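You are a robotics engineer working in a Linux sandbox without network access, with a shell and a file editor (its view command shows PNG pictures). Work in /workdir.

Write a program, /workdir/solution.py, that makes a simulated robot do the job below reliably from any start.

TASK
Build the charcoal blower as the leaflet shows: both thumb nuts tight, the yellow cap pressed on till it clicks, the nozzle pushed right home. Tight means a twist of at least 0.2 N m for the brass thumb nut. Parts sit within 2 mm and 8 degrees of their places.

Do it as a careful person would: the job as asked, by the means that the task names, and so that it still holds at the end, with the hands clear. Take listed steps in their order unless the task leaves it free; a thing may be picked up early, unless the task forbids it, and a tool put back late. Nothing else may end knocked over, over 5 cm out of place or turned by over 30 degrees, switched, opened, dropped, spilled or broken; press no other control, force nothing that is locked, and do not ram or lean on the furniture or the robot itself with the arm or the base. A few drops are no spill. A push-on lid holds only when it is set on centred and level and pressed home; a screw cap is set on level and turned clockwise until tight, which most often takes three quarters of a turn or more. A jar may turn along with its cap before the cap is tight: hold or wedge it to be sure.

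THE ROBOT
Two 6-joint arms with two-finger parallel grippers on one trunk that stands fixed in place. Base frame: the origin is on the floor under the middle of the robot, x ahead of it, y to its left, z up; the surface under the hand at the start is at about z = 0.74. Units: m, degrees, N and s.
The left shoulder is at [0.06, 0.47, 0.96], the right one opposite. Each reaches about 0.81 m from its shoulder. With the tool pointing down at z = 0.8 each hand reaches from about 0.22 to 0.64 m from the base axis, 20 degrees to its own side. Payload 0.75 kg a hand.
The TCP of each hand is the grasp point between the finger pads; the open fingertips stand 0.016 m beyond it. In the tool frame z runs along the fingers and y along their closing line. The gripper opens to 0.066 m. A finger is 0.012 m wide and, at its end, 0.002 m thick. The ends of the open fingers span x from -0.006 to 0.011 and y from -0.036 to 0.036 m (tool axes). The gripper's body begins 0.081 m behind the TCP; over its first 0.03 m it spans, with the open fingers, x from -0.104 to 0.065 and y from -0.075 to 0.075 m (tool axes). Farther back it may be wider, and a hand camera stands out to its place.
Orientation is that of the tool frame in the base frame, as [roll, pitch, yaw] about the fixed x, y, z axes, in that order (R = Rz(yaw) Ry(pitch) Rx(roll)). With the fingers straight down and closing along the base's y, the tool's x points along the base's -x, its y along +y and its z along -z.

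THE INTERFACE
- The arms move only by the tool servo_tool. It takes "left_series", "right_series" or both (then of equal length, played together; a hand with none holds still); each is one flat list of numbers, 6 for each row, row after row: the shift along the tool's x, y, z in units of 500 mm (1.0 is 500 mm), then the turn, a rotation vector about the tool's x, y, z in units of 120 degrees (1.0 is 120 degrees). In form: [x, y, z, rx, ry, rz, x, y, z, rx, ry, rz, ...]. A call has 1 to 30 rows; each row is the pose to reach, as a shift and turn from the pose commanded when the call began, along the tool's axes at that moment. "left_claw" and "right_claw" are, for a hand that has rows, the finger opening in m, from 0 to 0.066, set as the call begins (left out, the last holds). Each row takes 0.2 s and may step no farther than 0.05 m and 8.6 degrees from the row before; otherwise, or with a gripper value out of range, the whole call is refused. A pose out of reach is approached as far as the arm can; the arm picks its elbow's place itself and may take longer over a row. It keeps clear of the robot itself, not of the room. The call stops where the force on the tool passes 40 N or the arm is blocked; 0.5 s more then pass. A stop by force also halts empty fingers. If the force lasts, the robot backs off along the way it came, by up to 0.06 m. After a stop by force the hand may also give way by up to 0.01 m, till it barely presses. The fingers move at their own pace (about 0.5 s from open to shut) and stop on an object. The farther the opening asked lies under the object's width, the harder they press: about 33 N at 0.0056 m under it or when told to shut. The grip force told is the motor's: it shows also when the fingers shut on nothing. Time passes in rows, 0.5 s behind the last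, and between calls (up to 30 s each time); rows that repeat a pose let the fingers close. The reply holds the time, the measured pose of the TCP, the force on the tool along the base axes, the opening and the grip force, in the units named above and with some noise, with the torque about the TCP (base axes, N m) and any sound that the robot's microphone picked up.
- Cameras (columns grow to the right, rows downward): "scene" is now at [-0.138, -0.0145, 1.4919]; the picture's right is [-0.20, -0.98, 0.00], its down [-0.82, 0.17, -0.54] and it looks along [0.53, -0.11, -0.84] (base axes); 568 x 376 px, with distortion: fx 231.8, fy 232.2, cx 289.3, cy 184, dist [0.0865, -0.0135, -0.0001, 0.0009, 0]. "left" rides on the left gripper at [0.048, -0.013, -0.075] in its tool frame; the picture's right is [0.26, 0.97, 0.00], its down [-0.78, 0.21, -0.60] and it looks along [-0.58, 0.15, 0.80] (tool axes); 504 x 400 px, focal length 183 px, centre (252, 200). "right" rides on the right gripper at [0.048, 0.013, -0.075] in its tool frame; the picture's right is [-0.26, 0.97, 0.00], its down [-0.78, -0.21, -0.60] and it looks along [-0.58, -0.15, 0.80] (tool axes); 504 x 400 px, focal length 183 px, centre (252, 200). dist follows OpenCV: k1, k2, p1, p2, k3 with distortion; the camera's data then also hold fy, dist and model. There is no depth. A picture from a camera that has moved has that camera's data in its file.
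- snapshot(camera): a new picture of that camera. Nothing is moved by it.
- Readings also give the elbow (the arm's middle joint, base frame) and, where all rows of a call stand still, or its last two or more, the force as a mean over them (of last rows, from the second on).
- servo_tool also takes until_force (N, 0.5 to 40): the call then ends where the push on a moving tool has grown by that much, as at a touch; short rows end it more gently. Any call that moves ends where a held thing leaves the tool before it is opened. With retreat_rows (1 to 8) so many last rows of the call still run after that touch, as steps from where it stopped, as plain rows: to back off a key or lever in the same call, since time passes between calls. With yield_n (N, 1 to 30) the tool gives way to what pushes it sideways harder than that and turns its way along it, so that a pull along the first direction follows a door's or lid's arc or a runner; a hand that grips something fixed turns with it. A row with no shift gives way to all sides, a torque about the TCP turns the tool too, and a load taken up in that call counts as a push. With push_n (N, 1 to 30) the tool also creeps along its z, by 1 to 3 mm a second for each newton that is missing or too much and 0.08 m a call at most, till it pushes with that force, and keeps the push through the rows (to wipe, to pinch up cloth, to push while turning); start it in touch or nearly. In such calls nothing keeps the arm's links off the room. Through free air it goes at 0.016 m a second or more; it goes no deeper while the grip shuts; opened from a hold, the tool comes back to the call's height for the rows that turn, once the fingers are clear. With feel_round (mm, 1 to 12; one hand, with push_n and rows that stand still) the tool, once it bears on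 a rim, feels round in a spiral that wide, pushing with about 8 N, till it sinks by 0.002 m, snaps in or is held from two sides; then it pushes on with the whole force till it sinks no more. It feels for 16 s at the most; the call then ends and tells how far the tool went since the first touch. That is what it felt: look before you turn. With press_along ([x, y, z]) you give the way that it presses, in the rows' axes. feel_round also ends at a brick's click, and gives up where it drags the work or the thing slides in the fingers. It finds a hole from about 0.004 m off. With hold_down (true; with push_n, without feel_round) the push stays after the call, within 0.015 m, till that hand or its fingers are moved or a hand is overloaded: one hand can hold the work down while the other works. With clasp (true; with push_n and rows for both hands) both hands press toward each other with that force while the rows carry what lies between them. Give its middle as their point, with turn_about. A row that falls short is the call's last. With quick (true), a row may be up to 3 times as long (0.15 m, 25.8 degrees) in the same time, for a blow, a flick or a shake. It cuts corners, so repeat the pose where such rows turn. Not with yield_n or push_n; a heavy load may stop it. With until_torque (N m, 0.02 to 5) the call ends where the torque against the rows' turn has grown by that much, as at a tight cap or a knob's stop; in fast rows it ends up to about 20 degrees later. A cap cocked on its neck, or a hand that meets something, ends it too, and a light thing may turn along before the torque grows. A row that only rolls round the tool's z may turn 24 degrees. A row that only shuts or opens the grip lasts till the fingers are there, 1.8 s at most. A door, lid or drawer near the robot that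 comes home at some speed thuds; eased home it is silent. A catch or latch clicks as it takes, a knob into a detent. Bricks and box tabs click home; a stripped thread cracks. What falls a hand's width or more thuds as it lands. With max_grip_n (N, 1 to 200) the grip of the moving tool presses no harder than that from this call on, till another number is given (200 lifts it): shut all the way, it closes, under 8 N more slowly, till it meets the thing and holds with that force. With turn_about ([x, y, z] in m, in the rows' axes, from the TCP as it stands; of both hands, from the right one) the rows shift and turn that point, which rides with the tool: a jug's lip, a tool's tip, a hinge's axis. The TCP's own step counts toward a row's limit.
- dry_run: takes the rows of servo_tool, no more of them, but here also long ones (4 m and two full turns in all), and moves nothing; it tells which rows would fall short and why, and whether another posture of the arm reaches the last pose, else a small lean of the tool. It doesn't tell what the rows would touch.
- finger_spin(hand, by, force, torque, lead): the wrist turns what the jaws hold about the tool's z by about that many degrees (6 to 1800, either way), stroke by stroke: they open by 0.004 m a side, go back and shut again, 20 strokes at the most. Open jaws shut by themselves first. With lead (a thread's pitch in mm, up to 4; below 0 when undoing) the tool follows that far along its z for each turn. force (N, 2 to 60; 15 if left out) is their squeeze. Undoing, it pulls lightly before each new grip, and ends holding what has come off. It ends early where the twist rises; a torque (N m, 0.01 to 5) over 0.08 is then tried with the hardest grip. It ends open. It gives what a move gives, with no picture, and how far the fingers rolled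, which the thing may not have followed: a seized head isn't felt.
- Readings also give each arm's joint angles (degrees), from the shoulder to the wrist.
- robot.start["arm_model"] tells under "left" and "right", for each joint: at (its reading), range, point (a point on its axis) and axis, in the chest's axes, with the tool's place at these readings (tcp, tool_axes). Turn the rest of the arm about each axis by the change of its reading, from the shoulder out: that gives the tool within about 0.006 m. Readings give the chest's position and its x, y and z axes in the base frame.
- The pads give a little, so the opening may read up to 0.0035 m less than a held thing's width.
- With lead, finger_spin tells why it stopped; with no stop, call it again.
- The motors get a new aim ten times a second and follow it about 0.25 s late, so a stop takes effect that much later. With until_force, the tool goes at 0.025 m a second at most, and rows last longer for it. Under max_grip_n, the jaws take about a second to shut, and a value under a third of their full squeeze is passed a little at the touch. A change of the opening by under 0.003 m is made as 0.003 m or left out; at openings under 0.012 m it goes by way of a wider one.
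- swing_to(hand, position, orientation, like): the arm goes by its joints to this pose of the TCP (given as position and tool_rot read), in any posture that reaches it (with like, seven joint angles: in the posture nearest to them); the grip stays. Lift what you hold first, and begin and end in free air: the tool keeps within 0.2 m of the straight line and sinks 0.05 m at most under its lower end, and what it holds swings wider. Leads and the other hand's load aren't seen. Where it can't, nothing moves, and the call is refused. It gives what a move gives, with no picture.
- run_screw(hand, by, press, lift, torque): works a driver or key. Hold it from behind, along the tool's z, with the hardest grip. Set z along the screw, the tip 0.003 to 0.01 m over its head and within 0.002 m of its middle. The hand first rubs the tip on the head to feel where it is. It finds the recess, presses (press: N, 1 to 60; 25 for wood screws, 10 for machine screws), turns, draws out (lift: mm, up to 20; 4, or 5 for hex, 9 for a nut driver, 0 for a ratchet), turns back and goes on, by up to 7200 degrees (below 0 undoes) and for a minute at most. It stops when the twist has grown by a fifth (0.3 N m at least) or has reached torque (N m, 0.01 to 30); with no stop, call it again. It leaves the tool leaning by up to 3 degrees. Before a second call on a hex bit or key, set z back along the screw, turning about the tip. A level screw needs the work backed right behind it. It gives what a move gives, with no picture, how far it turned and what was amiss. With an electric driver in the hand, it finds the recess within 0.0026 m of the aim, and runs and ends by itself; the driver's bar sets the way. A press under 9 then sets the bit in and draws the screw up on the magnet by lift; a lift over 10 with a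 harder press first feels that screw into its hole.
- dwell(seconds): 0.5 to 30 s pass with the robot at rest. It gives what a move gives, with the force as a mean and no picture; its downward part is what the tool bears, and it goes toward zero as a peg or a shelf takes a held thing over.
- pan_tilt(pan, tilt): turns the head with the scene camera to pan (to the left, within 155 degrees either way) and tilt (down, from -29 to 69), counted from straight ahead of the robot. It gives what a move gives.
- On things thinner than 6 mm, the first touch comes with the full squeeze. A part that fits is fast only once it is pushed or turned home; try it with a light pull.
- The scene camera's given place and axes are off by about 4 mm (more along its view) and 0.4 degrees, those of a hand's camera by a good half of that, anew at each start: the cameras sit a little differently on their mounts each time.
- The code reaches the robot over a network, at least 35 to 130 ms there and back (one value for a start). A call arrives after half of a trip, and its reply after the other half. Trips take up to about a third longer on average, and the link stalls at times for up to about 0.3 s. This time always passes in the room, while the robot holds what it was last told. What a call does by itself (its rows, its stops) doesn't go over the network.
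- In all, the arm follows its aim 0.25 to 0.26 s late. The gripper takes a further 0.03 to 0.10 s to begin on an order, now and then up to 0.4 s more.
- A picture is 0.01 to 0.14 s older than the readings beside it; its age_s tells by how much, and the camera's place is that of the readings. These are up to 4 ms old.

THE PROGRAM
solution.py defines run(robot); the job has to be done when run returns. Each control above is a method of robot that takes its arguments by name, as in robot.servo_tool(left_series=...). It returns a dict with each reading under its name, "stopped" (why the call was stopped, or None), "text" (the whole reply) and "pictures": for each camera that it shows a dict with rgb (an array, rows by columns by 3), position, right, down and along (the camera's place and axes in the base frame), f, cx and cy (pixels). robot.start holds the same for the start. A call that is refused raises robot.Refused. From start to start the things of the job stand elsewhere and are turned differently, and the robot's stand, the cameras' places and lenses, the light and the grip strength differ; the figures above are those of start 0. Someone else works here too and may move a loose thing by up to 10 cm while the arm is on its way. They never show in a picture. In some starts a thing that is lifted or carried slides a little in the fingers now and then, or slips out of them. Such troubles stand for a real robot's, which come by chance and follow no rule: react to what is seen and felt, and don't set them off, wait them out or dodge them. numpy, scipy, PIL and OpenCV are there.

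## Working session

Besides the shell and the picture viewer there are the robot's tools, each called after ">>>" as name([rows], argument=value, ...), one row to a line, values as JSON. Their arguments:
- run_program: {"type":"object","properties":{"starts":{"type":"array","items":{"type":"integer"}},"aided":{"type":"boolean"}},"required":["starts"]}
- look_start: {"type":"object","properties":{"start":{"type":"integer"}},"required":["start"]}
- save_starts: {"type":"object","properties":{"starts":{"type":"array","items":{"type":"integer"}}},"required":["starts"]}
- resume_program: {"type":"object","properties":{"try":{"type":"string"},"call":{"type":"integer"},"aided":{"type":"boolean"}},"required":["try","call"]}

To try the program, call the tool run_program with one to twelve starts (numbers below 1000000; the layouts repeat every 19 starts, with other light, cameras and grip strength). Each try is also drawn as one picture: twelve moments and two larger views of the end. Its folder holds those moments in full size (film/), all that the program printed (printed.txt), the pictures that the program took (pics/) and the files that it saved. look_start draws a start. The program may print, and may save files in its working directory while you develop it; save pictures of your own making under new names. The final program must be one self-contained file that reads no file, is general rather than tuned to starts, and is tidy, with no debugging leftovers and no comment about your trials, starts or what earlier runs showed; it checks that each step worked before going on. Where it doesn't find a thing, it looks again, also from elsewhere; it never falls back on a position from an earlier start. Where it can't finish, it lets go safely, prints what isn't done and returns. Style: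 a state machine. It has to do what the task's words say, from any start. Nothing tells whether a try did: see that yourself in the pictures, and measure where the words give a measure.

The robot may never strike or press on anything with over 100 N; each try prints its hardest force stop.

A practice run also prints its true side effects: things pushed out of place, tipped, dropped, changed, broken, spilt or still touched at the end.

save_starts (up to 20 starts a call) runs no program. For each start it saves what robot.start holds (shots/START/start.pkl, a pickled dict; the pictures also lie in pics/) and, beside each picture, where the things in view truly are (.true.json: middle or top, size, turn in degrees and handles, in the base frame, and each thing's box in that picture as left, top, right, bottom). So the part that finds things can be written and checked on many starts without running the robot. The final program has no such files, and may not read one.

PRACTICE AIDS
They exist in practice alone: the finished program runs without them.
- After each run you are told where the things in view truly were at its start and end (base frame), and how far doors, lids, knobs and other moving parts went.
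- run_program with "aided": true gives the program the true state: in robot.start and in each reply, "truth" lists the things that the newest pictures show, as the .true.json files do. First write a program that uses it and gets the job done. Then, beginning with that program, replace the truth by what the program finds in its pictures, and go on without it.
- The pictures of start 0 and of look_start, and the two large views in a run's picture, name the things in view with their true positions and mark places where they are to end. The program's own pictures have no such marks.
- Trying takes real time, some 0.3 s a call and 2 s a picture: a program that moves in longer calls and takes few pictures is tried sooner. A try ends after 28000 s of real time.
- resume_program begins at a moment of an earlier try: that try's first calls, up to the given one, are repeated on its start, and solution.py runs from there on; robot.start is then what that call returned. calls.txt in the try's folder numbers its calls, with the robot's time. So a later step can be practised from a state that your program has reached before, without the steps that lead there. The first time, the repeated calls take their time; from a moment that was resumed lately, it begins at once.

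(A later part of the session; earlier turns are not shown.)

```bash
cd /workdir; ls; wc -l src/*; ls dev
```

```text
dev
pics
runs
shots
solution.py
src
start0
viz
  103 src/00_head.py
  139 src/10_shape.py
  119 src/20_parts.py
   85 src/25_belief.py
  177 src/30_fit.py
  256 src/40_arm.py
  262 src/50_sight.py
  196 src/60_plan.py
  118 src/70_hands.py
  426 src/80_job.py
 1881 total
arm0.py
ba.py
backlash.py
brief.py
cal_011_start0.pkl
cal_011_start6.pkl
calib.py
calls.py
cams_cap.pkl
cams_cream.pkl
cams_nozzle.pkl
cams_nut.pkl
cams_plate.pkl
case_ba.pkl
colours.py
fing.py
fing2.py
ident.py
kin.py
layouts.py
lib.py
m_case.py
m_parts.py
mfit.py
mk.py
multi.py
nuts.py
offs.py
old
part.sh
rect.py
replay.py
show.py
t_close.py
t_disc.py
t_look.py
t_plan.py
tail.py
tmp.py
try.py
view.py
why.py
```

```bash
cd /workdir; cat src/00_head.py src/10_shape.py src/20_parts.py src/25_belief.py
```

```text
import contextlib
import functools
import math
from typing import NamedTuple

import cv2
import numpy as np
from scipy.spatial import ConvexHull
from scipy.spatial.transform import Rotation

MM = 1e-3
UP = np.array([0.0, 0.0, 1.0])


class Setback(Exception):
    """Something didn't go as meant; the job frees its hand, takes stock and tries again."""


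# ---------------------------------------------------------------- poses (4 x 4)

def pose(position=(0, 0, 0), rotation=None):
    result = np.eye(4)
    result[:3, 3] = position
    if rotation is not None:
        result[:3, :3] = rotation
    return result


def turn(axis, degrees):
    """Rotation matrix about 'x', 'y' or 'z'."""
    c, s = math.cos(math.radians(degrees)), math.sin(math.radians(degrees))
    i, j = {"x": (1, 2), "y": (2, 0), "z": (0, 1)}[axis]
    result = np.eye(3)
    result[i, i], result[i, j], result[j, i], result[j, j] = c, -s, s, c
    return result


def level(x, y, z, yaw=0.0):
    return pose((x, y, z), turn("z", yaw))


def inverse(t):
    return pose(-t[:3, :3].T @ t[:3, 3], t[:3, :3].T)


def apply(t, points):
    return np.asarray(points, float) @ t[:3, :3].T + t[:3, 3]


def shifted(t, offset):
    return pose(t[:3, 3] + offset, t[:3, :3])


def rotvec(rotation):
    return Rotation.from_matrix(rotation).as_rotvec()


def rotation_of(vector):
    return Rotation.from_rotvec(vector).as_matrix()


def twist_between(a, b):
    """Shift and rotation vector that lead from a to b, in a's axes."""
    step = inverse(a) @ b
    return np.concatenate([step[:3, 3], rotvec(step[:3, :3])])


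def moved_by(t, twist):
    return t @ pose(twist[:3], rotation_of(twist[3:]))


def yaw_of(t):
    return math.degrees(math.atan2(-t[0, 1], t[1, 1]))


def tilt_of(t):
    return math.degrees(math.acos(min(1.0, t[2, 2])))


def heading(vector):
    return math.degrees(math.atan2(vector[1], vector[0]))


def wrap(degrees, period=360.0):
    return (degrees + period / 2) % period - period / 2


def polar(radius, degrees):
    return radius * math.cos(math.radians(degrees)), radius * math.sin(math.radians(degrees))


def norm(vector):
    return float(np.linalg.norm(vector))


def first(entry):
    return entry[0]


def spread(shift_mm, turn_degrees):
    """Standard deviations of a pose; each argument is one number or three."""
    return np.concatenate([np.ones(3) * shift_mm * MM, np.radians(np.ones(3) * turn_degrees)])


# ---------------------------------------------------------------- shapes

class Shape:
    """A part's edges and the solids that can hide edges. Built in mm, kept in m."""

    STEP = 1.5

    def __init__(self):
        self.points = np.zeros((0, 3))
        self.strokes = np.zeros((0, 3))
        self.posts = []
        self.tubes = []
        self.hulls = []
        self.corners = np.zeros((0, 3))

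    def _add(self, points, strokes):
        self.points = np.vstack([self.points, points * MM])
        self.strokes = np.vstack([self.strokes, strokes * MM])
        return self

    def line(self, a, b):
        a, b = np.array(a, float), np.array(b, float)
        count = max(1, round(norm(b - a) / self.STEP))
        share = (np.arange(count)[:, None] + 0.5) / count
        return self._add(a + share * (b - a), np.tile((b - a) / count, (count, 1)))

    def path(self, corners, closed=False):
        for a, b in zip(corners, corners[1:] + corners[:1] if closed else corners[1:]):
            self.line(a, b)
        return self

    def ring(self, x, y, z, radius):
        count = max(16, round(2 * math.pi * radius / self.STEP))
        angle = np.arange(count) * 2 * math.pi / count
        cos, sin, zero = np.cos(angle), np.sin(angle), np.zeros(count)
        return self._add(np.c_[x + radius * cos, y + radius * sin, z + zero],
                         np.c_[-sin, cos, zero] * 2 * math.pi * radius / count)

    def tube(self, x, y, radius, foot, top, bore=0.0, edges="top foot side bore"):
        """An upright cylinder; edges names those of its edges that show."""
        self.tubes.append(np.array([x, y, radius, foot, top, bore]) * MM)
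        rim = [np.add((x, y), polar(radius, a)) for a in range(0, 360, 30)]
        self.corners = np.vstack([self.corners, np.array([(*p, z) for p in rim for z in (foot, top)]) * MM])
        if "top" in edges:
            self.ring(x, y, top, radius)
        if "foot" in edges:
            self.ring(x, y, foot, radius)
        if "side" in edges:
            self.posts.append(np.array([x, y, radius, foot, top]) * MM)
        if "bore" in edges and bore:
            self.ring(x, y, top, bore)
        return self

    def hull(self, corners):
        """A convex solid without edges of its own."""
        corners = np.array(corners, float) * MM
        self.hulls.append(np.unique(ConvexHull(corners).equations.round(7), axis=0))
        self.corners = np.vstack([self.corners, corners])
        return self

    def loft(self, first, second):
        """A convex solid between two polygons, with all its edges."""
        self.path(first, closed=True).path(second, closed=True)
        for a, b in zip(first, second):
            self.line(a, b)
        return self.hull(first + second)

    def box(self, xs, ys, zs):
        plan = [(xs[0], ys[0]), (xs[1], ys[0]), (xs[1], ys[1]), (xs[0], ys[1])]
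        return self.loft([(*p, zs[0]) for p in plan], [(*p, zs[1]) for p in plan])

    def gear(self, teeth, root, tip, foot, top, root_width, tip_width, bore=0.0, phase=0.0, foot_shows=False):
        """A spur gear with a tooth at the angle phase."""
        outline = []
        for k in range(teeth):
            axes = turn("z", phase + 360 * k / teeth)
            for radius, side in ((root, -root_width), (tip, -tip_width), (tip, tip_width), (root, root_width)):
                outline.append(tuple(axes @ (radius, side / 2, top)))
        self.path(outline, closed=True)
        if foot_shows:
            self.path([(x, y, foot) for x, y, _ in outline], closed=True)
        return self.tube(0, 0, (root + tip) / 2, foot, top, bore, edges="bore")

    def edges(self, eye):
        """All edge points and their strokes, with the outlines that cylinders show to the eye."""
        points, strokes = [self.points], [self.strokes]
        for x, y, radius, foot, top in self.posts:
            distance = math.hypot(eye[0] - x, eye[1] - y)
            count = max(1, round((top - foot) / MM / self.STEP))
            heights = foot + (np.arange(count) + 0.5) * (top - foot) / count
            swing = math.acos(min(1.0, radius / max(distance, 1e-9)))
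            for side in (-swing, swing):
                angle = math.atan2(eye[1] - y, eye[0] - x) + side
                foot_point = x + radius * math.cos(angle), y + radius * math.sin(angle)
                points.append(np.c_[np.tile(foot_point, (count, 1)), heights])
                strokes.append(np.tile((0, 0, (top - foot) / count * (swing > 0)), (count, 1)))
        return np.vstack(points), np.vstack(strokes)

    def surface(self):
        """Points on the shape, some millimetres apart: its edges, and walls let down from its cylinders."""
        walls = [(*(np.add((x, y), polar(radius, a))), z) for x, y, radius, foot, top, _ in self.tubes
                 for a in np.linspace(0, 360, 6 + round(radius / MM), endpoint=False)
                 for z in np.linspace(foot, top, 2 + round((top - foot) / MM / 8))]
        return np.vstack([self.points[::2], np.reshape(walls, (-1, 3))])

    def distance(self, points):
        """At least how far the points keep from the shape's convex solids."""
        return min((points @ planes[:, :3].T + planes[:, 3]).max(1).min(initial=1.0) for planes in self.hulls)

    def hides(self, points, eye, swell=-0.15 * MM):
        """Which of the points a solid, grown by swell, hides from the eye."""
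        ray = eye - points
        hidden = np.zeros(len(points), bool)
        flat = np.maximum((ray[:, :2] ** 2).sum(1), 1e-12)
        rise = np.where(np.abs(ray[:, 2]) < 1e-9, 1e-9, ray[:, 2])
        for x, y, radius, foot, top, bore in self.tubes:
            offset = points[:, :2] - (x, y)
            middle = -(offset * ray[:, :2]).sum(1) / flat
            miss = (offset ** 2).sum(1) / flat - middle ** 2
            half = np.sqrt(np.maximum((radius + swell) ** 2 / flat - miss, 0))
            low, high = (foot - swell - points[:, 2]) / rise, (top + swell - points[:, 2]) / rise
            enter = np.maximum(np.maximum(np.minimum(low, high), middle - half), 0)
            leave = np.minimum(np.minimum(np.maximum(low, high), middle + half), 1)
            hit = enter < leave
            if bore:
                half = np.sqrt(np.maximum((bore - swell) ** 2 / flat - miss, 0))
                hit &= (enter < middle - half) | (leave > middle + half)
            hidden |= hit
        for planes in self.hulls:
            height = points @ planes[:, :3].T + planes[:, 3] - swell
            rate = ray @ planes[:, :3].T
            rate = np.where(np.abs(rate) < 1e-12, 1e-12, rate)
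            crossing = -height / rate
            enter = np.where(rate < 0, crossing, 0).max(1).clip(0)
            leave = np.where(rate > 0, crossing, 1).min(1).clip(None, 1)
            hidden |= enter < leave
        return hidden


# ---------------------------------------------------------------- the kit
# Each part's frame has its origin in the middle of its underside, z up. The case's x points
# from its pin to its foot, and its outlet lies along -y.

STUDS = (polar(72, 145.1), polar(72, -59.15))
SHORT_AXLE, TALL_AXLE = polar(34.15, 89.9), polar(35.5, 23.35)


def add_pin(shape, x, y, radius, foot, top):
    shape.tube(x, y, radius, foot, top - 1, edges="side").ring(x, y, top, radius - 0.9)


def case_shape():
    shape = Shape().tube(0, 0, 60, 0, 39.6, bore=55).tube(0, 0, 55, 0, 4.8, edges="top")
    add_pin(shape, 0, 0, 3.5, 4.8, 59.5)
    for x, y in STUDS:
        shape.tube(x, y, 12.95, 0, 39.8).tube(x, y, 2.9, 39.8, 55.9, edges="top side")
    shape.box((78.6, 85.9), (-51.5, 51.5), (0, 38.5))
    neck = [(55.5, -22), (78.6, -22), (78.6, 22), (55.5, 22)]
    outlet = [(-57, -20), (-57, -84.8), (-23.3, -84.8), (-23.3, -52)]
    shape.path([(*p, 32.2) for p in neck]).hull([(*p, z) for p in neck for z in (0, 32.2)])
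    shape.path([(*p, 0) for p in outlet]).path([(*p, 39) for p in outlet])
    for p in outlet[1:3]:
        shape.line((*p, 0), (*p, 39))
    shape.hull([(*p, z) for p in outlet for z in (0, 39)])
    return shape.box((-55.1, -25), (-110.1, -84.8), (4.5, 34.5))


def plate_shape():
    shape = Shape().tube(0, 0, 60, 0, 3, bore=17, edges="top bore")
    for x, y in STUDS:
        shape.tube(x, y, 12.8, 0, 3.4, bore=3.3, edges="top bore")
    for (x, y), collar, top in ((SHORT_AXLE, 6, 27.7), (TALL_AXLE, 18.1, 49.6)):
        shape.tube(x, y, 7, 3, collar, edges="top side")
        add_pin(shape, x, y, 3.95, collar, top)
    return shape


def fan_shape():
    shape = Shape().tube(0, 0, 50, 0, 3).tube(0, 0, 8.1, 3, 30, edges="side")
    for k in range(10):
        plan = [turn("z", 36 * k)[:2, :2] @ p for p in ((10.5, -0.93), (49.7, -0.93), (49.7, 0.93), (10.5, 0.93))]
        shape.loft([(*p, 3) for p in plan], [(*p, 22.3) for p in plan])
    return shape.gear(10, 7.6, 11.8, 30, 42.4, 3.4, 1.55, bore=3.6)


def cream_shape():
    shape = Shape().gear(24, 21.7, 25.85, 0, 8.8, 3.47, 1.49, phase=7.5, foot_shows=True)
    return shape.gear(10, 7.6, 11.75, 8.8, 20.8, 3.4, 1.5, bore=4.03, phase=22.3)


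def red_shape():
    shape = Shape().gear(28, 25.8, 30, 0, 8.7, 3.47, 1.37, phase=0.4, foot_shows=True)
    return shape.box((-8.1, 8.1), (-8.1, 8.1), (8.7, 20.8)).ring(0, 0, 20.8, 4.04)


def crank_shape():
    shape = Shape().tube(0, 0, 15.9, 0, 8.9, bore=8.3, edges="top foot side")
    shape.path([(-8.3, -8.3, 8.9), (8.3, -8.3, 8.9), (8.3, 8.3, 8.9), (-8.3, 8.3, 8.9)], closed=True)
    shape.box((12, 55.2), (-7.9, 7.9), (0, 4.75)).tube(55.2, 0, 7.9, 0, 4.75, edges="foot")
    return shape.tube(55.2, 0, 9, 8, 38, edges="side").tube(55.2, 0, 6.5, 38, 42.5, edges="top")


def nozzle_shape():
    socket, waist, mouth = ([(x, -w, low), (x, w, low), (x, w, high), (x, -w, high)] for x, w, low, high in
                            ((0, 17.5, 0, 35.2), (51.8, 17.5, 0, 35.2), (88, 22.2, 11.7, 25.5)))
    return Shape().loft(socket, waist).loft(waist, mouth)


def nut_shape():
    return Shape().tube(0, 0, 12.7, 5.7, 15, bore=3.3).tube(0, 0, 6.5, 0, 5.7, edges="")


def cap_shape():
    return Shape().tube(0, 0, 11.1, 0, 12.8).tube(0, 0, 9, 12.8, 15, edges="")


def bush_shape():
    return Shape().tube(0, 0, 8, 0, 9.3, bore=3.73)


def add_finger(shape, side, gap):
    """One finger in tool axes; side is +1 or -1."""
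    def mirrored(*points):
        return [(x, side * (y + gap / 2), z) for x, y, z in points]

    heel, toe, back = (-0.33, -0.18, 14.6), (8.96, -0.18, 14.6), (-24.74, 6.67, -52)
    brow, crest = (8.96, 3.4, 14.6), (16.08, 18.07, -20)
    shape.path(mirrored(back, heel, toe)).path(mirrored(brow, crest))
    shape.path(mirrored((8.23, 4.2, -28), (11.53, 5.95, -45)))
    shape.hull(mirrored(heel, toe, back, brow, crest, (20, 27, -41), (17, 5.5, -41), (-26, 7.5, -60), (-26, 30, -60)))
    knuckle = [(17, -41), (25, -49), (27.5, -55), (25, -62), (25, -90), (-20, -90), (-20, -60)]
    return shape.hull(mirrored(*[(x, y, z) for x, z in knuckle for y in (6, 32)]))


def fingers_shape(gap):
    return add_finger(add_finger(Shape(), 1, gap / MM), -1, gap / MM)


@functools.lru_cache(maxsize=None)
def hand_shape(gap):
    return fingers_shape(gap).hull([(x, y, z) for x in (-104, 65) for y in (-75, 75) for z in (-81, -180)])


# Colours as log(red / green) and log(blue / green), counted from those of the table's wood.
TINTS = {"wood": (0, 0), "grey": (-0.13, 0.23), "blue": (-0.5, 0.65), "red": (0.62, 0.2),
         "yellow": (0.08, -0.58), "bronze": (0.27, -0.2)}

# Name, shape, its colours (the main one first), and the turn after which it looks the same.
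KIT = (("case", case_shape, ("blue",), 360), ("plate", plate_shape, ("grey",), 360),
       ("fan", fan_shape, ("grey", "yellow"), 36), ("nozzle", nozzle_shape, ("grey",), 360),
       ("crank", crank_shape, ("grey", "bronze", "red"), 360), ("red gear", red_shape, ("red",), 90),
       ("cream gear", cream_shape, ("grey",), 180), ("nut", nut_shape, ("yellow", "bronze"), 0),
       ("nut", nut_shape, ("yellow", "bronze"), 0), ("cap", cap_shape, ("yellow",), 0),
       ("bush", bush_shape, ("bronze", "red"), 0))

# The tilts, about their y, at which the small round parts can come to lie after a fall.
TIPPED = {"nut": (42, 90), "cap": (90,), "bush": (90,)}

# ---------------------------------------------------------------- what is known of where things are

def carry_twist(t):
    """Matrix that expresses a twist of the frame t as one of the frame that t is given in."""
    rotation, result = t[:3, :3], np.zeros((6, 6))
    result[:3, :3] = result[3:, 3:] = rotation
    result[:3, 3:] = np.cross(t[:3, 3], rotation.T).T
    return result


class Node:
    """Something with an uncertain pose, given in its parent's frame (or the room's)."""

    def __init__(self, local=np.eye(4), parent=None):
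        self.local, self.parent = local, parent

    @property
    def world(self):
        return self.local if self.parent is None else self.parent.world @ self.local

    def chain(self):
        return [self] + (self.parent.chain() if self.parent else [])

    def rates(self):
        return np.eye(6)

    def nudge(self, step):
        self.local = moved_by(self.local, step)


class Belief:
    """A Kalman filter over the poses of all nodes."""

    def __init__(self):
        self.slots = {}
        self.cov = np.zeros((0, 0))

    def reset(self, node, sigma):
        """Forget how well the node's pose is known, and start again from these deviations."""
        if node not in self.slots:
            self.slots[node] = slice(len(self.cov), len(self.cov) + len(sigma))
            self.cov = np.pad(self.cov, (0, len(sigma)))
        self.loosen(node, sigma, keep=0.0)
        return node

    def loosen(self, node, sigma, keep=1.0, axes=None):
        """Add doubt to the node's pose, along its own axes or those of a frame given in them."""
        slot, root = self.slots[node], np.diag(sigma) if axes is None else carry_twist(axes) * sigma
        self.cov[slot] *= keep
        self.cov[:, slot] *= keep
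        self.cov[slot, slot] += root @ root.T

    def jog(self, node, sigma, keep=1.0):
        """Add doubt to the node's pose along the room's axes."""
        self.loosen(node, sigma, keep, pose(rotation=node.world[:3, :3].T))

    def rates(self, node, base):
        """How the node's pose in the frame of base (or the room) twists with the state."""
        rows, into = np.zeros((6, len(self.cov))), inverse(node.world)
        for sign, links in ((1, node.chain()), (-1, base.chain() if base else [])):
            for link in links:
                if link in self.slots:
                    rows[:, self.slots[link]] += sign * carry_twist(into @ link.world) @ link.rates()
        return rows

    def doubt(self, node, base):
        rows = self.rates(node, base)
        return rows @ self.cov @ rows.T

    def attach(self, node, parent):
        """Let the node move with another parent from now on."""
        change = np.eye(len(self.cov))
        change[self.slots[node]] = self.rates(node, parent)
        self.cov = change @ self.cov @ change.T
        node.local = node.world if parent is None else inverse(parent.world) @ node.world
        node.parent = parent

    def update(self, node, base, step, before, after):
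        """Take in a fit that twisted the node's pose by step and shrank its covariance."""
        gain = self.cov @ self.rates(node, base).T @ np.linalg.inv(before)
        self.cov = self.cov - gain @ (before - after) @ gain.T
        self.cov = (self.cov + self.cov.T) / 2
        for link, slot in self.slots.items():
            link.nudge(gain[slot] @ step)
```

```bash
cd /workdir; cat src/30_fit.py src/40_arm.py
```

```text
# ---------------------------------------------------------------- fitting shapes to pictures

class View:
    """A picture of a hand's camera. Poses and points here are in the camera's frame."""

    def __init__(self, picture):
        self.rgb = np.asarray(picture["rgb"])
        self.focal = float(picture["f"])
        self.centre = np.array([picture["cx"], picture["cy"]]) - 0.5
        self.size = np.array(self.rgb.shape[1::-1])
        self.tones = cv2.GaussianBlur(255 * (self.rgb.astype(np.float32) / 255) ** 0.8, (0, 0), 0.6)
        logs = np.log(cv2.GaussianBlur(self.rgb.astype(np.float32), (0, 0), 0.8) + 6)
        self.colours = np.dstack([logs[..., 0] - logs[..., 1], logs[..., 2] - logs[..., 1], logs[..., 1]])
        self.maps = {}

    def project(self, points):
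        return self.centre + self.focal * points[..., :2] / np.maximum(points[..., 2:], 1e-3)

    def rays(self, pixels):
        flat = (np.asarray(pixels, float) - self.centre) / self.focal
        return np.concatenate([flat, np.ones(flat.shape[:-1] + (1,))], -1)

    def sample(self, pixels):
        pixels = pixels.astype(np.float32)
        return cv2.remap(self.tones, pixels[..., 0], pixels[..., 1], cv2.INTER_CUBIC, borderMode=cv2.BORDER_REPLICATE)

    def edge_maps(self, blur):
        """For eight directions, how strong an edge across that direction each pixel has near it."""
        if not self.maps:
            dx, dy = (cv2.Sobel(self.tones, cv2.CV_32F, *order, scale=1 / 8) for order in ((1, 0), (0, 1)))
            across = [np.linalg.norm(cv2.addWeighted(dx, cos, dy, sin, 0), axis=2)
                      for cos, sin in (polar(1, 22.5 * k) for k in range(8))]
            clear = [np.maximum(across[k] - 1.5 * across[k - 4], 0) ** 2 for k in range(8)]
            self.maps[0] = [c / (c + 8.0 ** 2) for c in clear]
        if blur not in self.maps:
            self.maps[blur] = np.array([cv2.GaussianBlur(m, (0, 0), blur) for m in self.maps[0]])
        return self.maps[blur]


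def unhidden(points, screens):
    """Which points lie behind none of the screens: (shape, pose, margin)."""
    free = np.ones(len(points), bool)
    for shape, place, margin in screens:
        into = inverse(place)
        free[free] = ~shape.hides(apply(into, points[free]), into[:3, 3], margin)
    return free


class Outline:
    """The edge points that a shape at some pose shows in a view."""

    def __init__(self, view, shape, place, screens):
        self.view = view
        points, strokes = shape.edges(inverse(place)[:3, 3])
        ends = [view.project(apply(place, points + s * strokes)) for s in (-0.5, 0.5)]
        along, pixels = ends[1] - ends[0], (ends[0] + ends[1]) / 2
        length = np.linalg.norm(along, axis=1)
        keep = (pixels > 3).all(1) & (pixels < view.size - 4).all(1) & (length > 0.2)
        keep[keep] = unhidden(apply(place, points[keep]), [(shape, place, -0.15 * MM)] + screens)
        self.points, self.pixels, self.length = points[keep], pixels[keep], np.minimum(length[keep], 4.0)
        self.along = along[keep] / length[keep, None]
        self.normal = self.along[:, ::-1] * (1, -1)
        self.bins = np.round(np.degrees(np.arctan2(self.normal[:, 1], self.normal[:, 0])) / 22.5).astype(int) % 8
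        self.place, self.extent = place, float(self.length.sum())

    def search(self, reach):
        """Find the picture's edge across each point, within reach pixels."""
        if not len(self.pixels):
            self.found, self.weight, self.offset, self.contrast = self.pixels, self.length, self.length, self.length
            return self
        steps = np.arange(-math.ceil(reach + 1.5), math.ceil(reach + 1.5) + 0.1, 0.5)
        line = self.pixels[:, None] + steps[:, None] * self.normal[:, None]
        sides = [self.view.sample(line + s * self.along[:, None]) for s in (-1.0, 0.0, 1.0)]
        profile = sum(sides) / 3
        across = np.linalg.norm(profile[:, 2:] - profile[:, :-2], axis=2)
        lengthwise = np.linalg.norm(sides[2] - sides[0], axis=2)[:, 2:-2] / 2
        before, here, after = across[:, :-2], across[:, 1:-1], across[:, 2:]
        strength = np.maximum(here - 0.7 * lengthwise, 0)
        merit = np.sqrt(strength) * np.exp(-0.5 * (steps[2:-2] / (0.7 * reach)) ** 2)
        merit *= (here >= before) & (here > after) & (np.abs(steps[2:-2]) <= reach)
        pick = np.arange(len(merit)), merit.argmax(1)
        bend = np.minimum(before[pick] - 2 * here[pick] + after[pick], -1e-6)
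        self.offset = steps[2:-2][pick[1]] + np.clip(0.25 * (before[pick] - after[pick]) / bend, -0.5, 0.5)
        self.contrast = strength[pick] * (merit[pick] > 0)
        self.found = self.pixels + self.offset[:, None] * self.normal
        self.weight = self.length / 3 * self.contrast ** 2 / (self.contrast ** 2 + 12.0 ** 2)
        return self

    def misses(self, place):
        """How far the points lie from their edges at this pose, and how that changes with its twist."""
        seen = apply(place, self.points)
        slope = np.c_[self.normal, -(self.normal * seen[:, :2]).sum(1) / seen[:, 2]]
        slope = (slope * self.view.focal / seen[:, 2:]) @ place[:3, :3]
        return ((self.view.project(seen) - self.found) * self.normal).sum(1), np.c_[slope, np.cross(self.points, slope)]

    def support(self):
        """The share of the outline that lies on an edge of the picture."""
        agree = np.exp(-0.5 * (self.offset / 0.7) ** 2) * np.clip(self.contrast / 10, 0, 1)
        return float(agree @ self.length / (self.extent + 10))

    def best_shift(self, blur, reach):
        """The shift in the picture that lays the outline best on edges, with its score."""
        width, maps = 2 * reach + 1, self.view.edge_maps(blur)
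        some = slice(None, None, 1 + len(self.pixels) // 300)
        bins, length = self.bins[some], self.length[some]
        spots = np.round(self.pixels[some]).astype(int)[:, :, None] + np.arange(-reach, reach + 1)
        columns, rows = spots[:, 0].clip(0, self.view.size[0] - 1), spots[:, 1].clip(0, self.view.size[1] - 1)
        total = np.zeros((width, width))
        for k, strength in enumerate(maps):
            these = bins == k
            total += np.tensordot(length[these], strength[rows[these, :, None], columns[these, None, :]], 1)
        row, column = np.unravel_index(total.argmax(), total.shape)
        return total.max() / (length.sum() + 10), np.array([column, row], float) - reach

    def likely_poses(self, doubt):
        """Up to three distinct poses within the doubt that lay the outline well on edges, drawn ever more finely."""
        some = slice(None, None, 1 + len(self.pixels) // 200)
        points, bins, length = self.points[some], self.bins[some], self.length[some]
        root, dice = np.linalg.cholesky(doubt), np.random.default_rng(0)

        def pixels_at(draws):
            twists = draws @ root.T
            moved = points @ rotation_of(twists[:, 3:]).transpose(0, 2, 1) + twists[:, None, :3]
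            return self.view.project(apply(self.place, moved))

        scatter = math.sqrt(((pixels_at(np.eye(6)) - self.pixels[some]) ** 2).mean((1, 2)).sum())
        if scatter < 1:
            return []
        draws, width = 1.3 * dice.standard_normal((int(np.clip(150 * scatter, 300, 2000)), 6)), 1.0
        for stage in range(4):
            pixels = pixels_at(draws)
            spots = np.round(pixels).astype(int).clip(0, self.view.size - 1)
            maps = self.view.edge_maps(int(np.clip(round(scatter * width / 3), 1, 4)))
            scores = maps[bins, spots[..., 1], spots[..., 0]] @ length * np.exp(-0.006 * (draws ** 2).sum(1))
            order, width = np.argsort(-scores), width * 0.4
            if stage < 3:
                kept = draws[order[:30 >> stage]]
                draws = np.vstack([kept, np.repeat(kept, 15 << stage, 0)])
                draws[len(kept):] += width * dice.standard_normal((len(draws) - len(kept), 6))
        chosen = []
        for k in order[:150]:
            if len(chosen) < 3 and all(np.abs(pixels[k] - pixels[other]).mean() > 1.5 for other in chosen):
                chosen.append(k)
        return [moved_by(self.place, root @ draws[k]) for k in chosen]


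class Match:
    """A shape's pose, fitted to a view's edges from a first guess, and drawn toward what was expected."""

    def __init__(self, view, shape, screens, guess, expected, doubt, reaches):
        self.place, self.prior, stiffness = guess, doubt, np.linalg.inv(doubt)
        for reach in reaches:
            outline = Outline(view, shape, self.place, screens).search(reach)
            for width in (0.8, 0.5, 0.3):
                misses, rows = outline.misses(self.place)
                weight = outline.weight / (1 + (misses / (width * reach)) ** 2) ** 2 / (0.5 * reach) ** 2
                self.doubt = np.linalg.inv(stiffness + rows.T @ (rows * weight[:, None]))
                pull = stiffness @ twist_between(self.place, expected) - rows.T @ (misses * weight)
                self.place = moved_by(self.place, self.doubt @ pull)
        self.outline = Outline(view, shape, self.place, screens).search(1.5)
        self.support = self.outline.support()
        self.step = twist_between(expected, self.place)
        self.surprise = math.sqrt(self.step @ stiffness @ self.step)


def silhouette(view, shape, place, screens):
    """A mask of the pixels where the shape shows."""
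    corners = view.project(apply(place, shape.corners))
    low, high = (np.clip(p, 0, view.size - 1).astype(int) for p in (corners.min(0), corners.max(0) + 1))
    pixels = np.mgrid[low[0]:high[0], low[1]:high[1]].reshape(2, -1).T
    rays, depth = view.rays(pixels), apply(place, shape.corners)[:, 2]
    keep = ~unhidden(rays * depth.max(), [(shape, place, 0.0)])
    keep[keep] = unhidden(rays[keep] * depth.min(), screens)
    mask = np.zeros(view.rgb.shape[:2], np.uint8)
    mask[pixels[keep, 1], pixels[keep, 0]] = 1
    return mask

# ---------------------------------------------------------------- the arms

SHOULDERS = {"left": np.array([0.06, 0.47, 0.96]), "right": np.array([0.06, -0.47, 0.96])}
UPPER_ARM, FOREARM, HAND = np.array([0.06, 0.0, 0.3]), 0.3, 0.2
WRIST_TO_TOOL = turn("y", 90)
JOINT_RANGE = np.array([(-170, 170), (-100, 68), (17, 170), (-150, 150), (8, 123), (-170, 170)])
JOINT_STIFFNESS = np.array([43, 265, 227, 10, 37, 10.4])
OPEN = 0.066
PAD, FINGERTIPS = np.array([4.0, 0.0, 12.0]) * MM, np.array([4.3, 0.0, 14.6]) * MM


def pose_at(side, q):
    """The tool's pose for waist, shoulder, elbow, forearm roll, wrist pitch and wrist roll."""
    upper = turn("z", q[0]) @ turn("y", q[1])
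    fore = upper @ turn("y", q[2] - 90)
    rotation = fore @ turn("x", q[3]) @ turn("y", q[4]) @ turn("x", q[5]) @ WRIST_TO_TOOL
    return pose(SHOULDERS[side] + upper @ UPPER_ARM + FOREARM * fore[:, 0] + HAND * rotation[:, 2], rotation)


def joints_at(side, tool):
    """The joint angles for a pose; one that is too far gives the stretched arm."""
    wrist = tool[:3, 3] - HAND * tool[:3, 2] - SHOULDERS[side]
    upper, span = norm(UPPER_ARM), min(norm(wrist), norm(UPPER_ARM) + FOREARM)
    crook = math.degrees(math.atan2(UPPER_ARM[0], UPPER_ARM[2]))
    bend, lift = (math.degrees(math.acos(np.clip(c, -1, 1))) for c in (
        (span ** 2 - upper ** 2 - FOREARM ** 2) / (2 * upper * FOREARM),
        (span ** 2 + upper ** 2 - FOREARM ** 2) / (2 * upper * span)))
    waist, elbow = heading(wrist), bend + crook
    shoulder = math.degrees(math.atan2(norm(wrist[:2]), wrist[2])) - lift - crook
    own = (turn("z", waist) @ turn("y", shoulder + elbow - 90)).T @ tool[:3, :3]
    roll, pitch = heading((-own[2, 2], own[1, 2])), math.degrees(math.acos(np.clip(own[0, 2], -1, 1)))
    closing = (turn("x", roll) @ turn("y", pitch)).T @ own[:, 1]
    return np.array([waist, shoulder, elbow, roll, pitch, heading(closing[1:])])


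def joint_rates(side, q):
    """The tool's twist for one degree of each joint, as columns."""
    here = pose_at(side, q)
    return np.array([twist_between(here, pose_at(side, q + 0.01 * step)) for step in np.eye(6)]).T * 100


def pointing_down(bearing, lean=0.0, spin=0.0):
    """Tool axes with the fingers down, leaning out along the bearing, and spun about themselves."""
    return turn("z", bearing) @ turn("y", 180 - lean) @ turn("z", spin)


class Linkage(Node):
    """The tool's pose by the motors' readings, with the joints' zeros and the shoulder's place unknown."""

    SIGMA = np.array([1.2, 0.7, 0.7, 3.5, 2.5, 3.5, 5 * MM, 5 * MM, 3 * MM])

    def __init__(self, side):
        super().__init__()
        self.side, self.errors, self.q = side, np.zeros(9), np.zeros(6)

    def nudge(self, step):
        self.errors = self.errors + step
        self.local = self.pose_at(self.q)

    def rates(self):
        return np.c_[joint_rates(self.side, self.q + self.errors[:6]), np.r_[self.local[:3, :3].T, np.zeros((3, 3))]]

    def pose_at(self, q):
        return shifted(pose_at(self.side, q + self.errors[:6]), self.errors[6:])

    def joints_at(self, tool):
        return joints_at(self.side, shifted(tool, -self.errors[6:])) - self.errors[:6]


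def within_reach(q, margin=0.0):
    return bool(((q > JOINT_RANGE[:, 0] + margin) & (q < JOINT_RANGE[:, 1] - margin)).all())


def sweep(side, first, last, share):
    """The pose part of the way from first to last, on an arc round the shoulder."""
    ends = []
    for tool in (first, last):
        offset = tool[:3, 3] - SHOULDERS[side]
        axes = pointing_down(heading(offset)).T @ tool[:3, :3]
        axis = np.cross(UP, axes[:, 2])
        lean = axis / max(norm(axis), 1e-12) * math.asin(min(1.0, norm(axis)))
        ends.append(np.r_[heading(offset), norm(offset[:2]), offset[2], yaw_of(rotation_of(-lean) @ axes), lean])
    bearing, radius, height, spin, *lean = ends[0] + share * (ends[1] - ends[0])
    return pose(SHOULDERS[side] + (*polar(radius, bearing), height),
                pointing_down(bearing) @ rotation_of(lean) @ turn("z", spin))


class Arm:
    """One arm. It learns how far each joint trails its command, and where the tool truly is."""

    UNMODELLED = spread(1.2, 0.3)
    ROW_UNITS = np.repeat([0.5, math.radians(120)], 3)

    def __init__(self, rig, side, belief):
        self.rig, self.side, self.belief = rig, side, belief
        self.shoulder, self.held = SHOULDERS[side], None
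        self.sag = np.array([0.0, 1.1, 0.35, 0.0, 0.15, 0.0])
        self.slack = np.array([0.27, 0.6, 0.3, 0.08, 0.05, 0.15])
        self.linkage = belief.reset(Linkage(side), Linkage.SIGMA)
        self.tool = belief.reset(Node(parent=self.linkage), self.UNMODELLED)
        self.take(rig.robot.start)
        self.command = pose_at(side, self.q)
        picture = rig.robot.start["pictures"][side]
        axes = Rotation.from_matrix(np.array([picture[k] for k in ("right", "down", "along")]).T).as_matrix()
        mount = inverse(self.command) @ pose(picture["position"], axes)
        self.camera = belief.reset(Node(mount, self.tool), spread(2.2, 0.2))

    @property
    def q(self):
        return self.linkage.q

    @property
    def pose(self):
        return self.tool.world

    def take(self, reply):
        """Note a reply's readings. What was seen of the tool's true pose fades as the arm moves."""
        self.gap, self.force = reply[self.side + "_finger_gap"], np.array(reply[self.side + "_ft_force"])
        self.twist = reply[self.side + "_moment"][2]
        axes = Rotation.from_euler("xyz", reply[self.side + "_tool_rot"], degrees=True).as_matrix()
        q = joints_at(self.side, pose(reply[self.side + "_position"], axes))
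        keep = math.exp(-norm(q - self.q) / 80)
        self.linkage.q, self.linkage.local = q, self.linkage.pose_at(q)
        self.tool.local = moved_by(np.eye(4), keep * twist_between(np.eye(4), self.tool.local))
        self.belief.loosen(self.tool, self.UNMODELLED * math.sqrt(1 - keep ** 2), keep)

    def joints_for(self, target):
        return self.linkage.joints_at(target @ inverse(self.tool.local))

    def aim(self, q, way=0.0):
        """The command that brings the joints to q when they come this way (signs)."""
        return pose_at(self.side, q - self.sag + self.slack * way)

    def learn(self, way):
        surprise = np.clip(joints_at(self.side, self.command) - self.q - (self.slack * way - self.sag), -1, 1)
        self.sag -= 0.55 * surprise * np.abs(way)
        self.slack = np.clip(self.slack + 0.15 * surprise * way, 0.02, 1.0)

    def swing(self, command):
        """Go to a command given outright, which also tells anew what the arm is commanded to."""
        angles = Rotation.from_matrix(command[:3, :3]).as_euler("xyz", degrees=True)
        self.rig.call("swing_to", hand=self.side, position=command[:3, 3].tolist(), orientation=angles.tolist())
        self.command = command

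    def play(self, commands, claw=None, **options):
        """Play these commands, one for each row; tells whether they ended at a torque that was asked for."""
        self.rig.moved = self
        if claw is not None:
            options[self.side + "_claw"] = float(np.clip(claw, 0, OPEN))
        for first in range(0, len(commands), 30):
            batch = commands[first:first + 30]
            rows = np.array([twist_between(self.command, command) for command in batch]) / self.ROW_UNITS
            reply = self.rig.call("servo_tool", **{self.side + "_series": rows.ravel().tolist()}, **options)
            self.command = pose_at(self.side, self.q) if reply["stopped"] else batch[-1]
            if self.held and self.gap < self.held.least:
                raise Setback(f"the {self.held.part.name} has slipped in the fingers")
            if reply["stopped"] and "until_torque" in options:
                return True
            if reply["stopped"]:
                raise Setback(f"the {self.side} arm was {reply['stopped']}")
        return False

    def go(self, *targets, pace=0.04, **options):
        """Move through the targets, by at most pace in a row."""
        here, q, way, commands = self.pose, self.q, np.zeros(6), [self.command]
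        for target in targets:
            step = twist_between(here, target)
            count = math.ceil(max(norm(step[:3]) / pace, norm(step[3:]) / (3 * pace), 1))
            for k in range(1, count + 1):
                following = self.joints_for(sweep(self.side, here, target, k / count))
                way, q = np.clip(way + (following - q) / 0.25, -1, 1), following
                commands += short_steps(commands[-1], self.aim(q, way))
            here = target
        self.play(commands[1:] + commands[-1:], **options)
        self.learn(way)

    def settle(self, target, point=np.zeros(3), within=0.5 * MM, tries=10):
        """Bring a point of the tool to its place at the target, last by the joints that stick least."""
        readiness = np.array([0.3, 0.25, 0.12, 1.0, 1.0, 1.0])
        into = carry_twist(pose(-point)) / spread(np.array([0.2, 0.2, 0.5]), np.array([0.6, 0.6, 0.3]))[:, None]
        for _ in range(tries):
            miss = into @ twist_between(self.pose, target)
            if norm(miss[:3]) * 0.2 * MM < within and norm(miss[3:]) < 2:
                return True
            rates = into @ joint_rates(self.side, self.q)
            ease = readiness * max(1.0, 0.2 * norm(miss[:3]), 0.6 * norm(miss[3:])) ** 2
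            step = np.linalg.solve(rates.T @ rates + np.diag(ease ** -2 / 4), rates.T @ miss)
            way = np.clip(step / 0.06, -1, 1)
            command = self.aim(self.q + step * min(1.0, 3 / norm(step)), way)
            self.play(short_steps(self.command, command) + [command])
            self.learn(way)
        return False

    def lean_on(self, target, most=0.03):
        """Add to the command what the loaded joints still lack of the target."""
        step = self.joints_for(target) - self.q
        step *= min(1.0, most / norm((joint_rates(self.side, self.q) @ step)[:3]))
        command = pose_at(self.side, joints_at(self.side, self.command) + step)
        self.play(short_steps(self.command, command, 0.008) + [command])

    def push(self, target, point, force):
        """Aim for the target, and as far beyond it as the soft joints need to give this force at a point."""
        speeds = (carry_twist(pose(-point)) @ joint_rates(self.side, self.q))[:3]
        twists = (self.pose[:3, :3].T @ force) @ speeds * math.degrees(1)
        give = np.degrees(twists / JOINT_STIFFNESS)
        command = self.aim(self.joints_for(target) + give, np.clip(give / self.slack, -1, 1))
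        self.play(short_steps(self.command, command, 0.012) + [command] * 2)

    @contextlib.contextmanager
    def in_touch(self):
        """Keep what a load does to the joints apart from their own sag, and end with the arm relaxed."""
        free = self.sag.copy(), self.slack.copy()
        try:
            yield
        finally:
            self.sag, self.slack = free
            self.play(short_steps(self.command, self.aim(self.q), 0.015))

    def roll(self, degrees, pace=22.0, **options):
        """Turn the wrist alone, clockwise as seen from behind the hand."""
        count = math.ceil(max(abs(degrees) / pace, 1))
        return self.play([self.command @ level(0, 0, 0, degrees * k / count) for k in range(1, count + 1)], **options)

    def grip(self, opening):
        self.play([self.command] * 3, claw=opening)


def short_steps(first, last, pace=0.048):
    """Poses up to last, in steps that a row may take."""
    step = twist_between(first, last)
    count = math.ceil(max(norm(step[:3]) / pace, norm(step[3:]) / 0.145, 1))
    return [moved_by(first, step * k / count) for k in range(1, count + 1)]


class Rig:
    """The robot's controls, with both arms kept up to date."""

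    def __init__(self, robot, belief):
        self.robot, self.heard = robot, ""
        self.arms = [Arm(self, side, belief) for side in SHOULDERS]
        self.moved = self.arms[0]

    def call(self, control, **arguments):
        try:
            reply = getattr(self.robot, control)(**arguments)
        except self.robot.Refused as refusal:
            raise Setback(f"{control} was refused: {refusal}") from None
        self.heard += str(reply.get("heard", ""))
        for arm in self.arms:
            if arm.side + "_position" in reply:
                arm.take(reply)
        return reply

    def other(self, arm):
        return self.arms[1 - self.arms.index(arm)]
```

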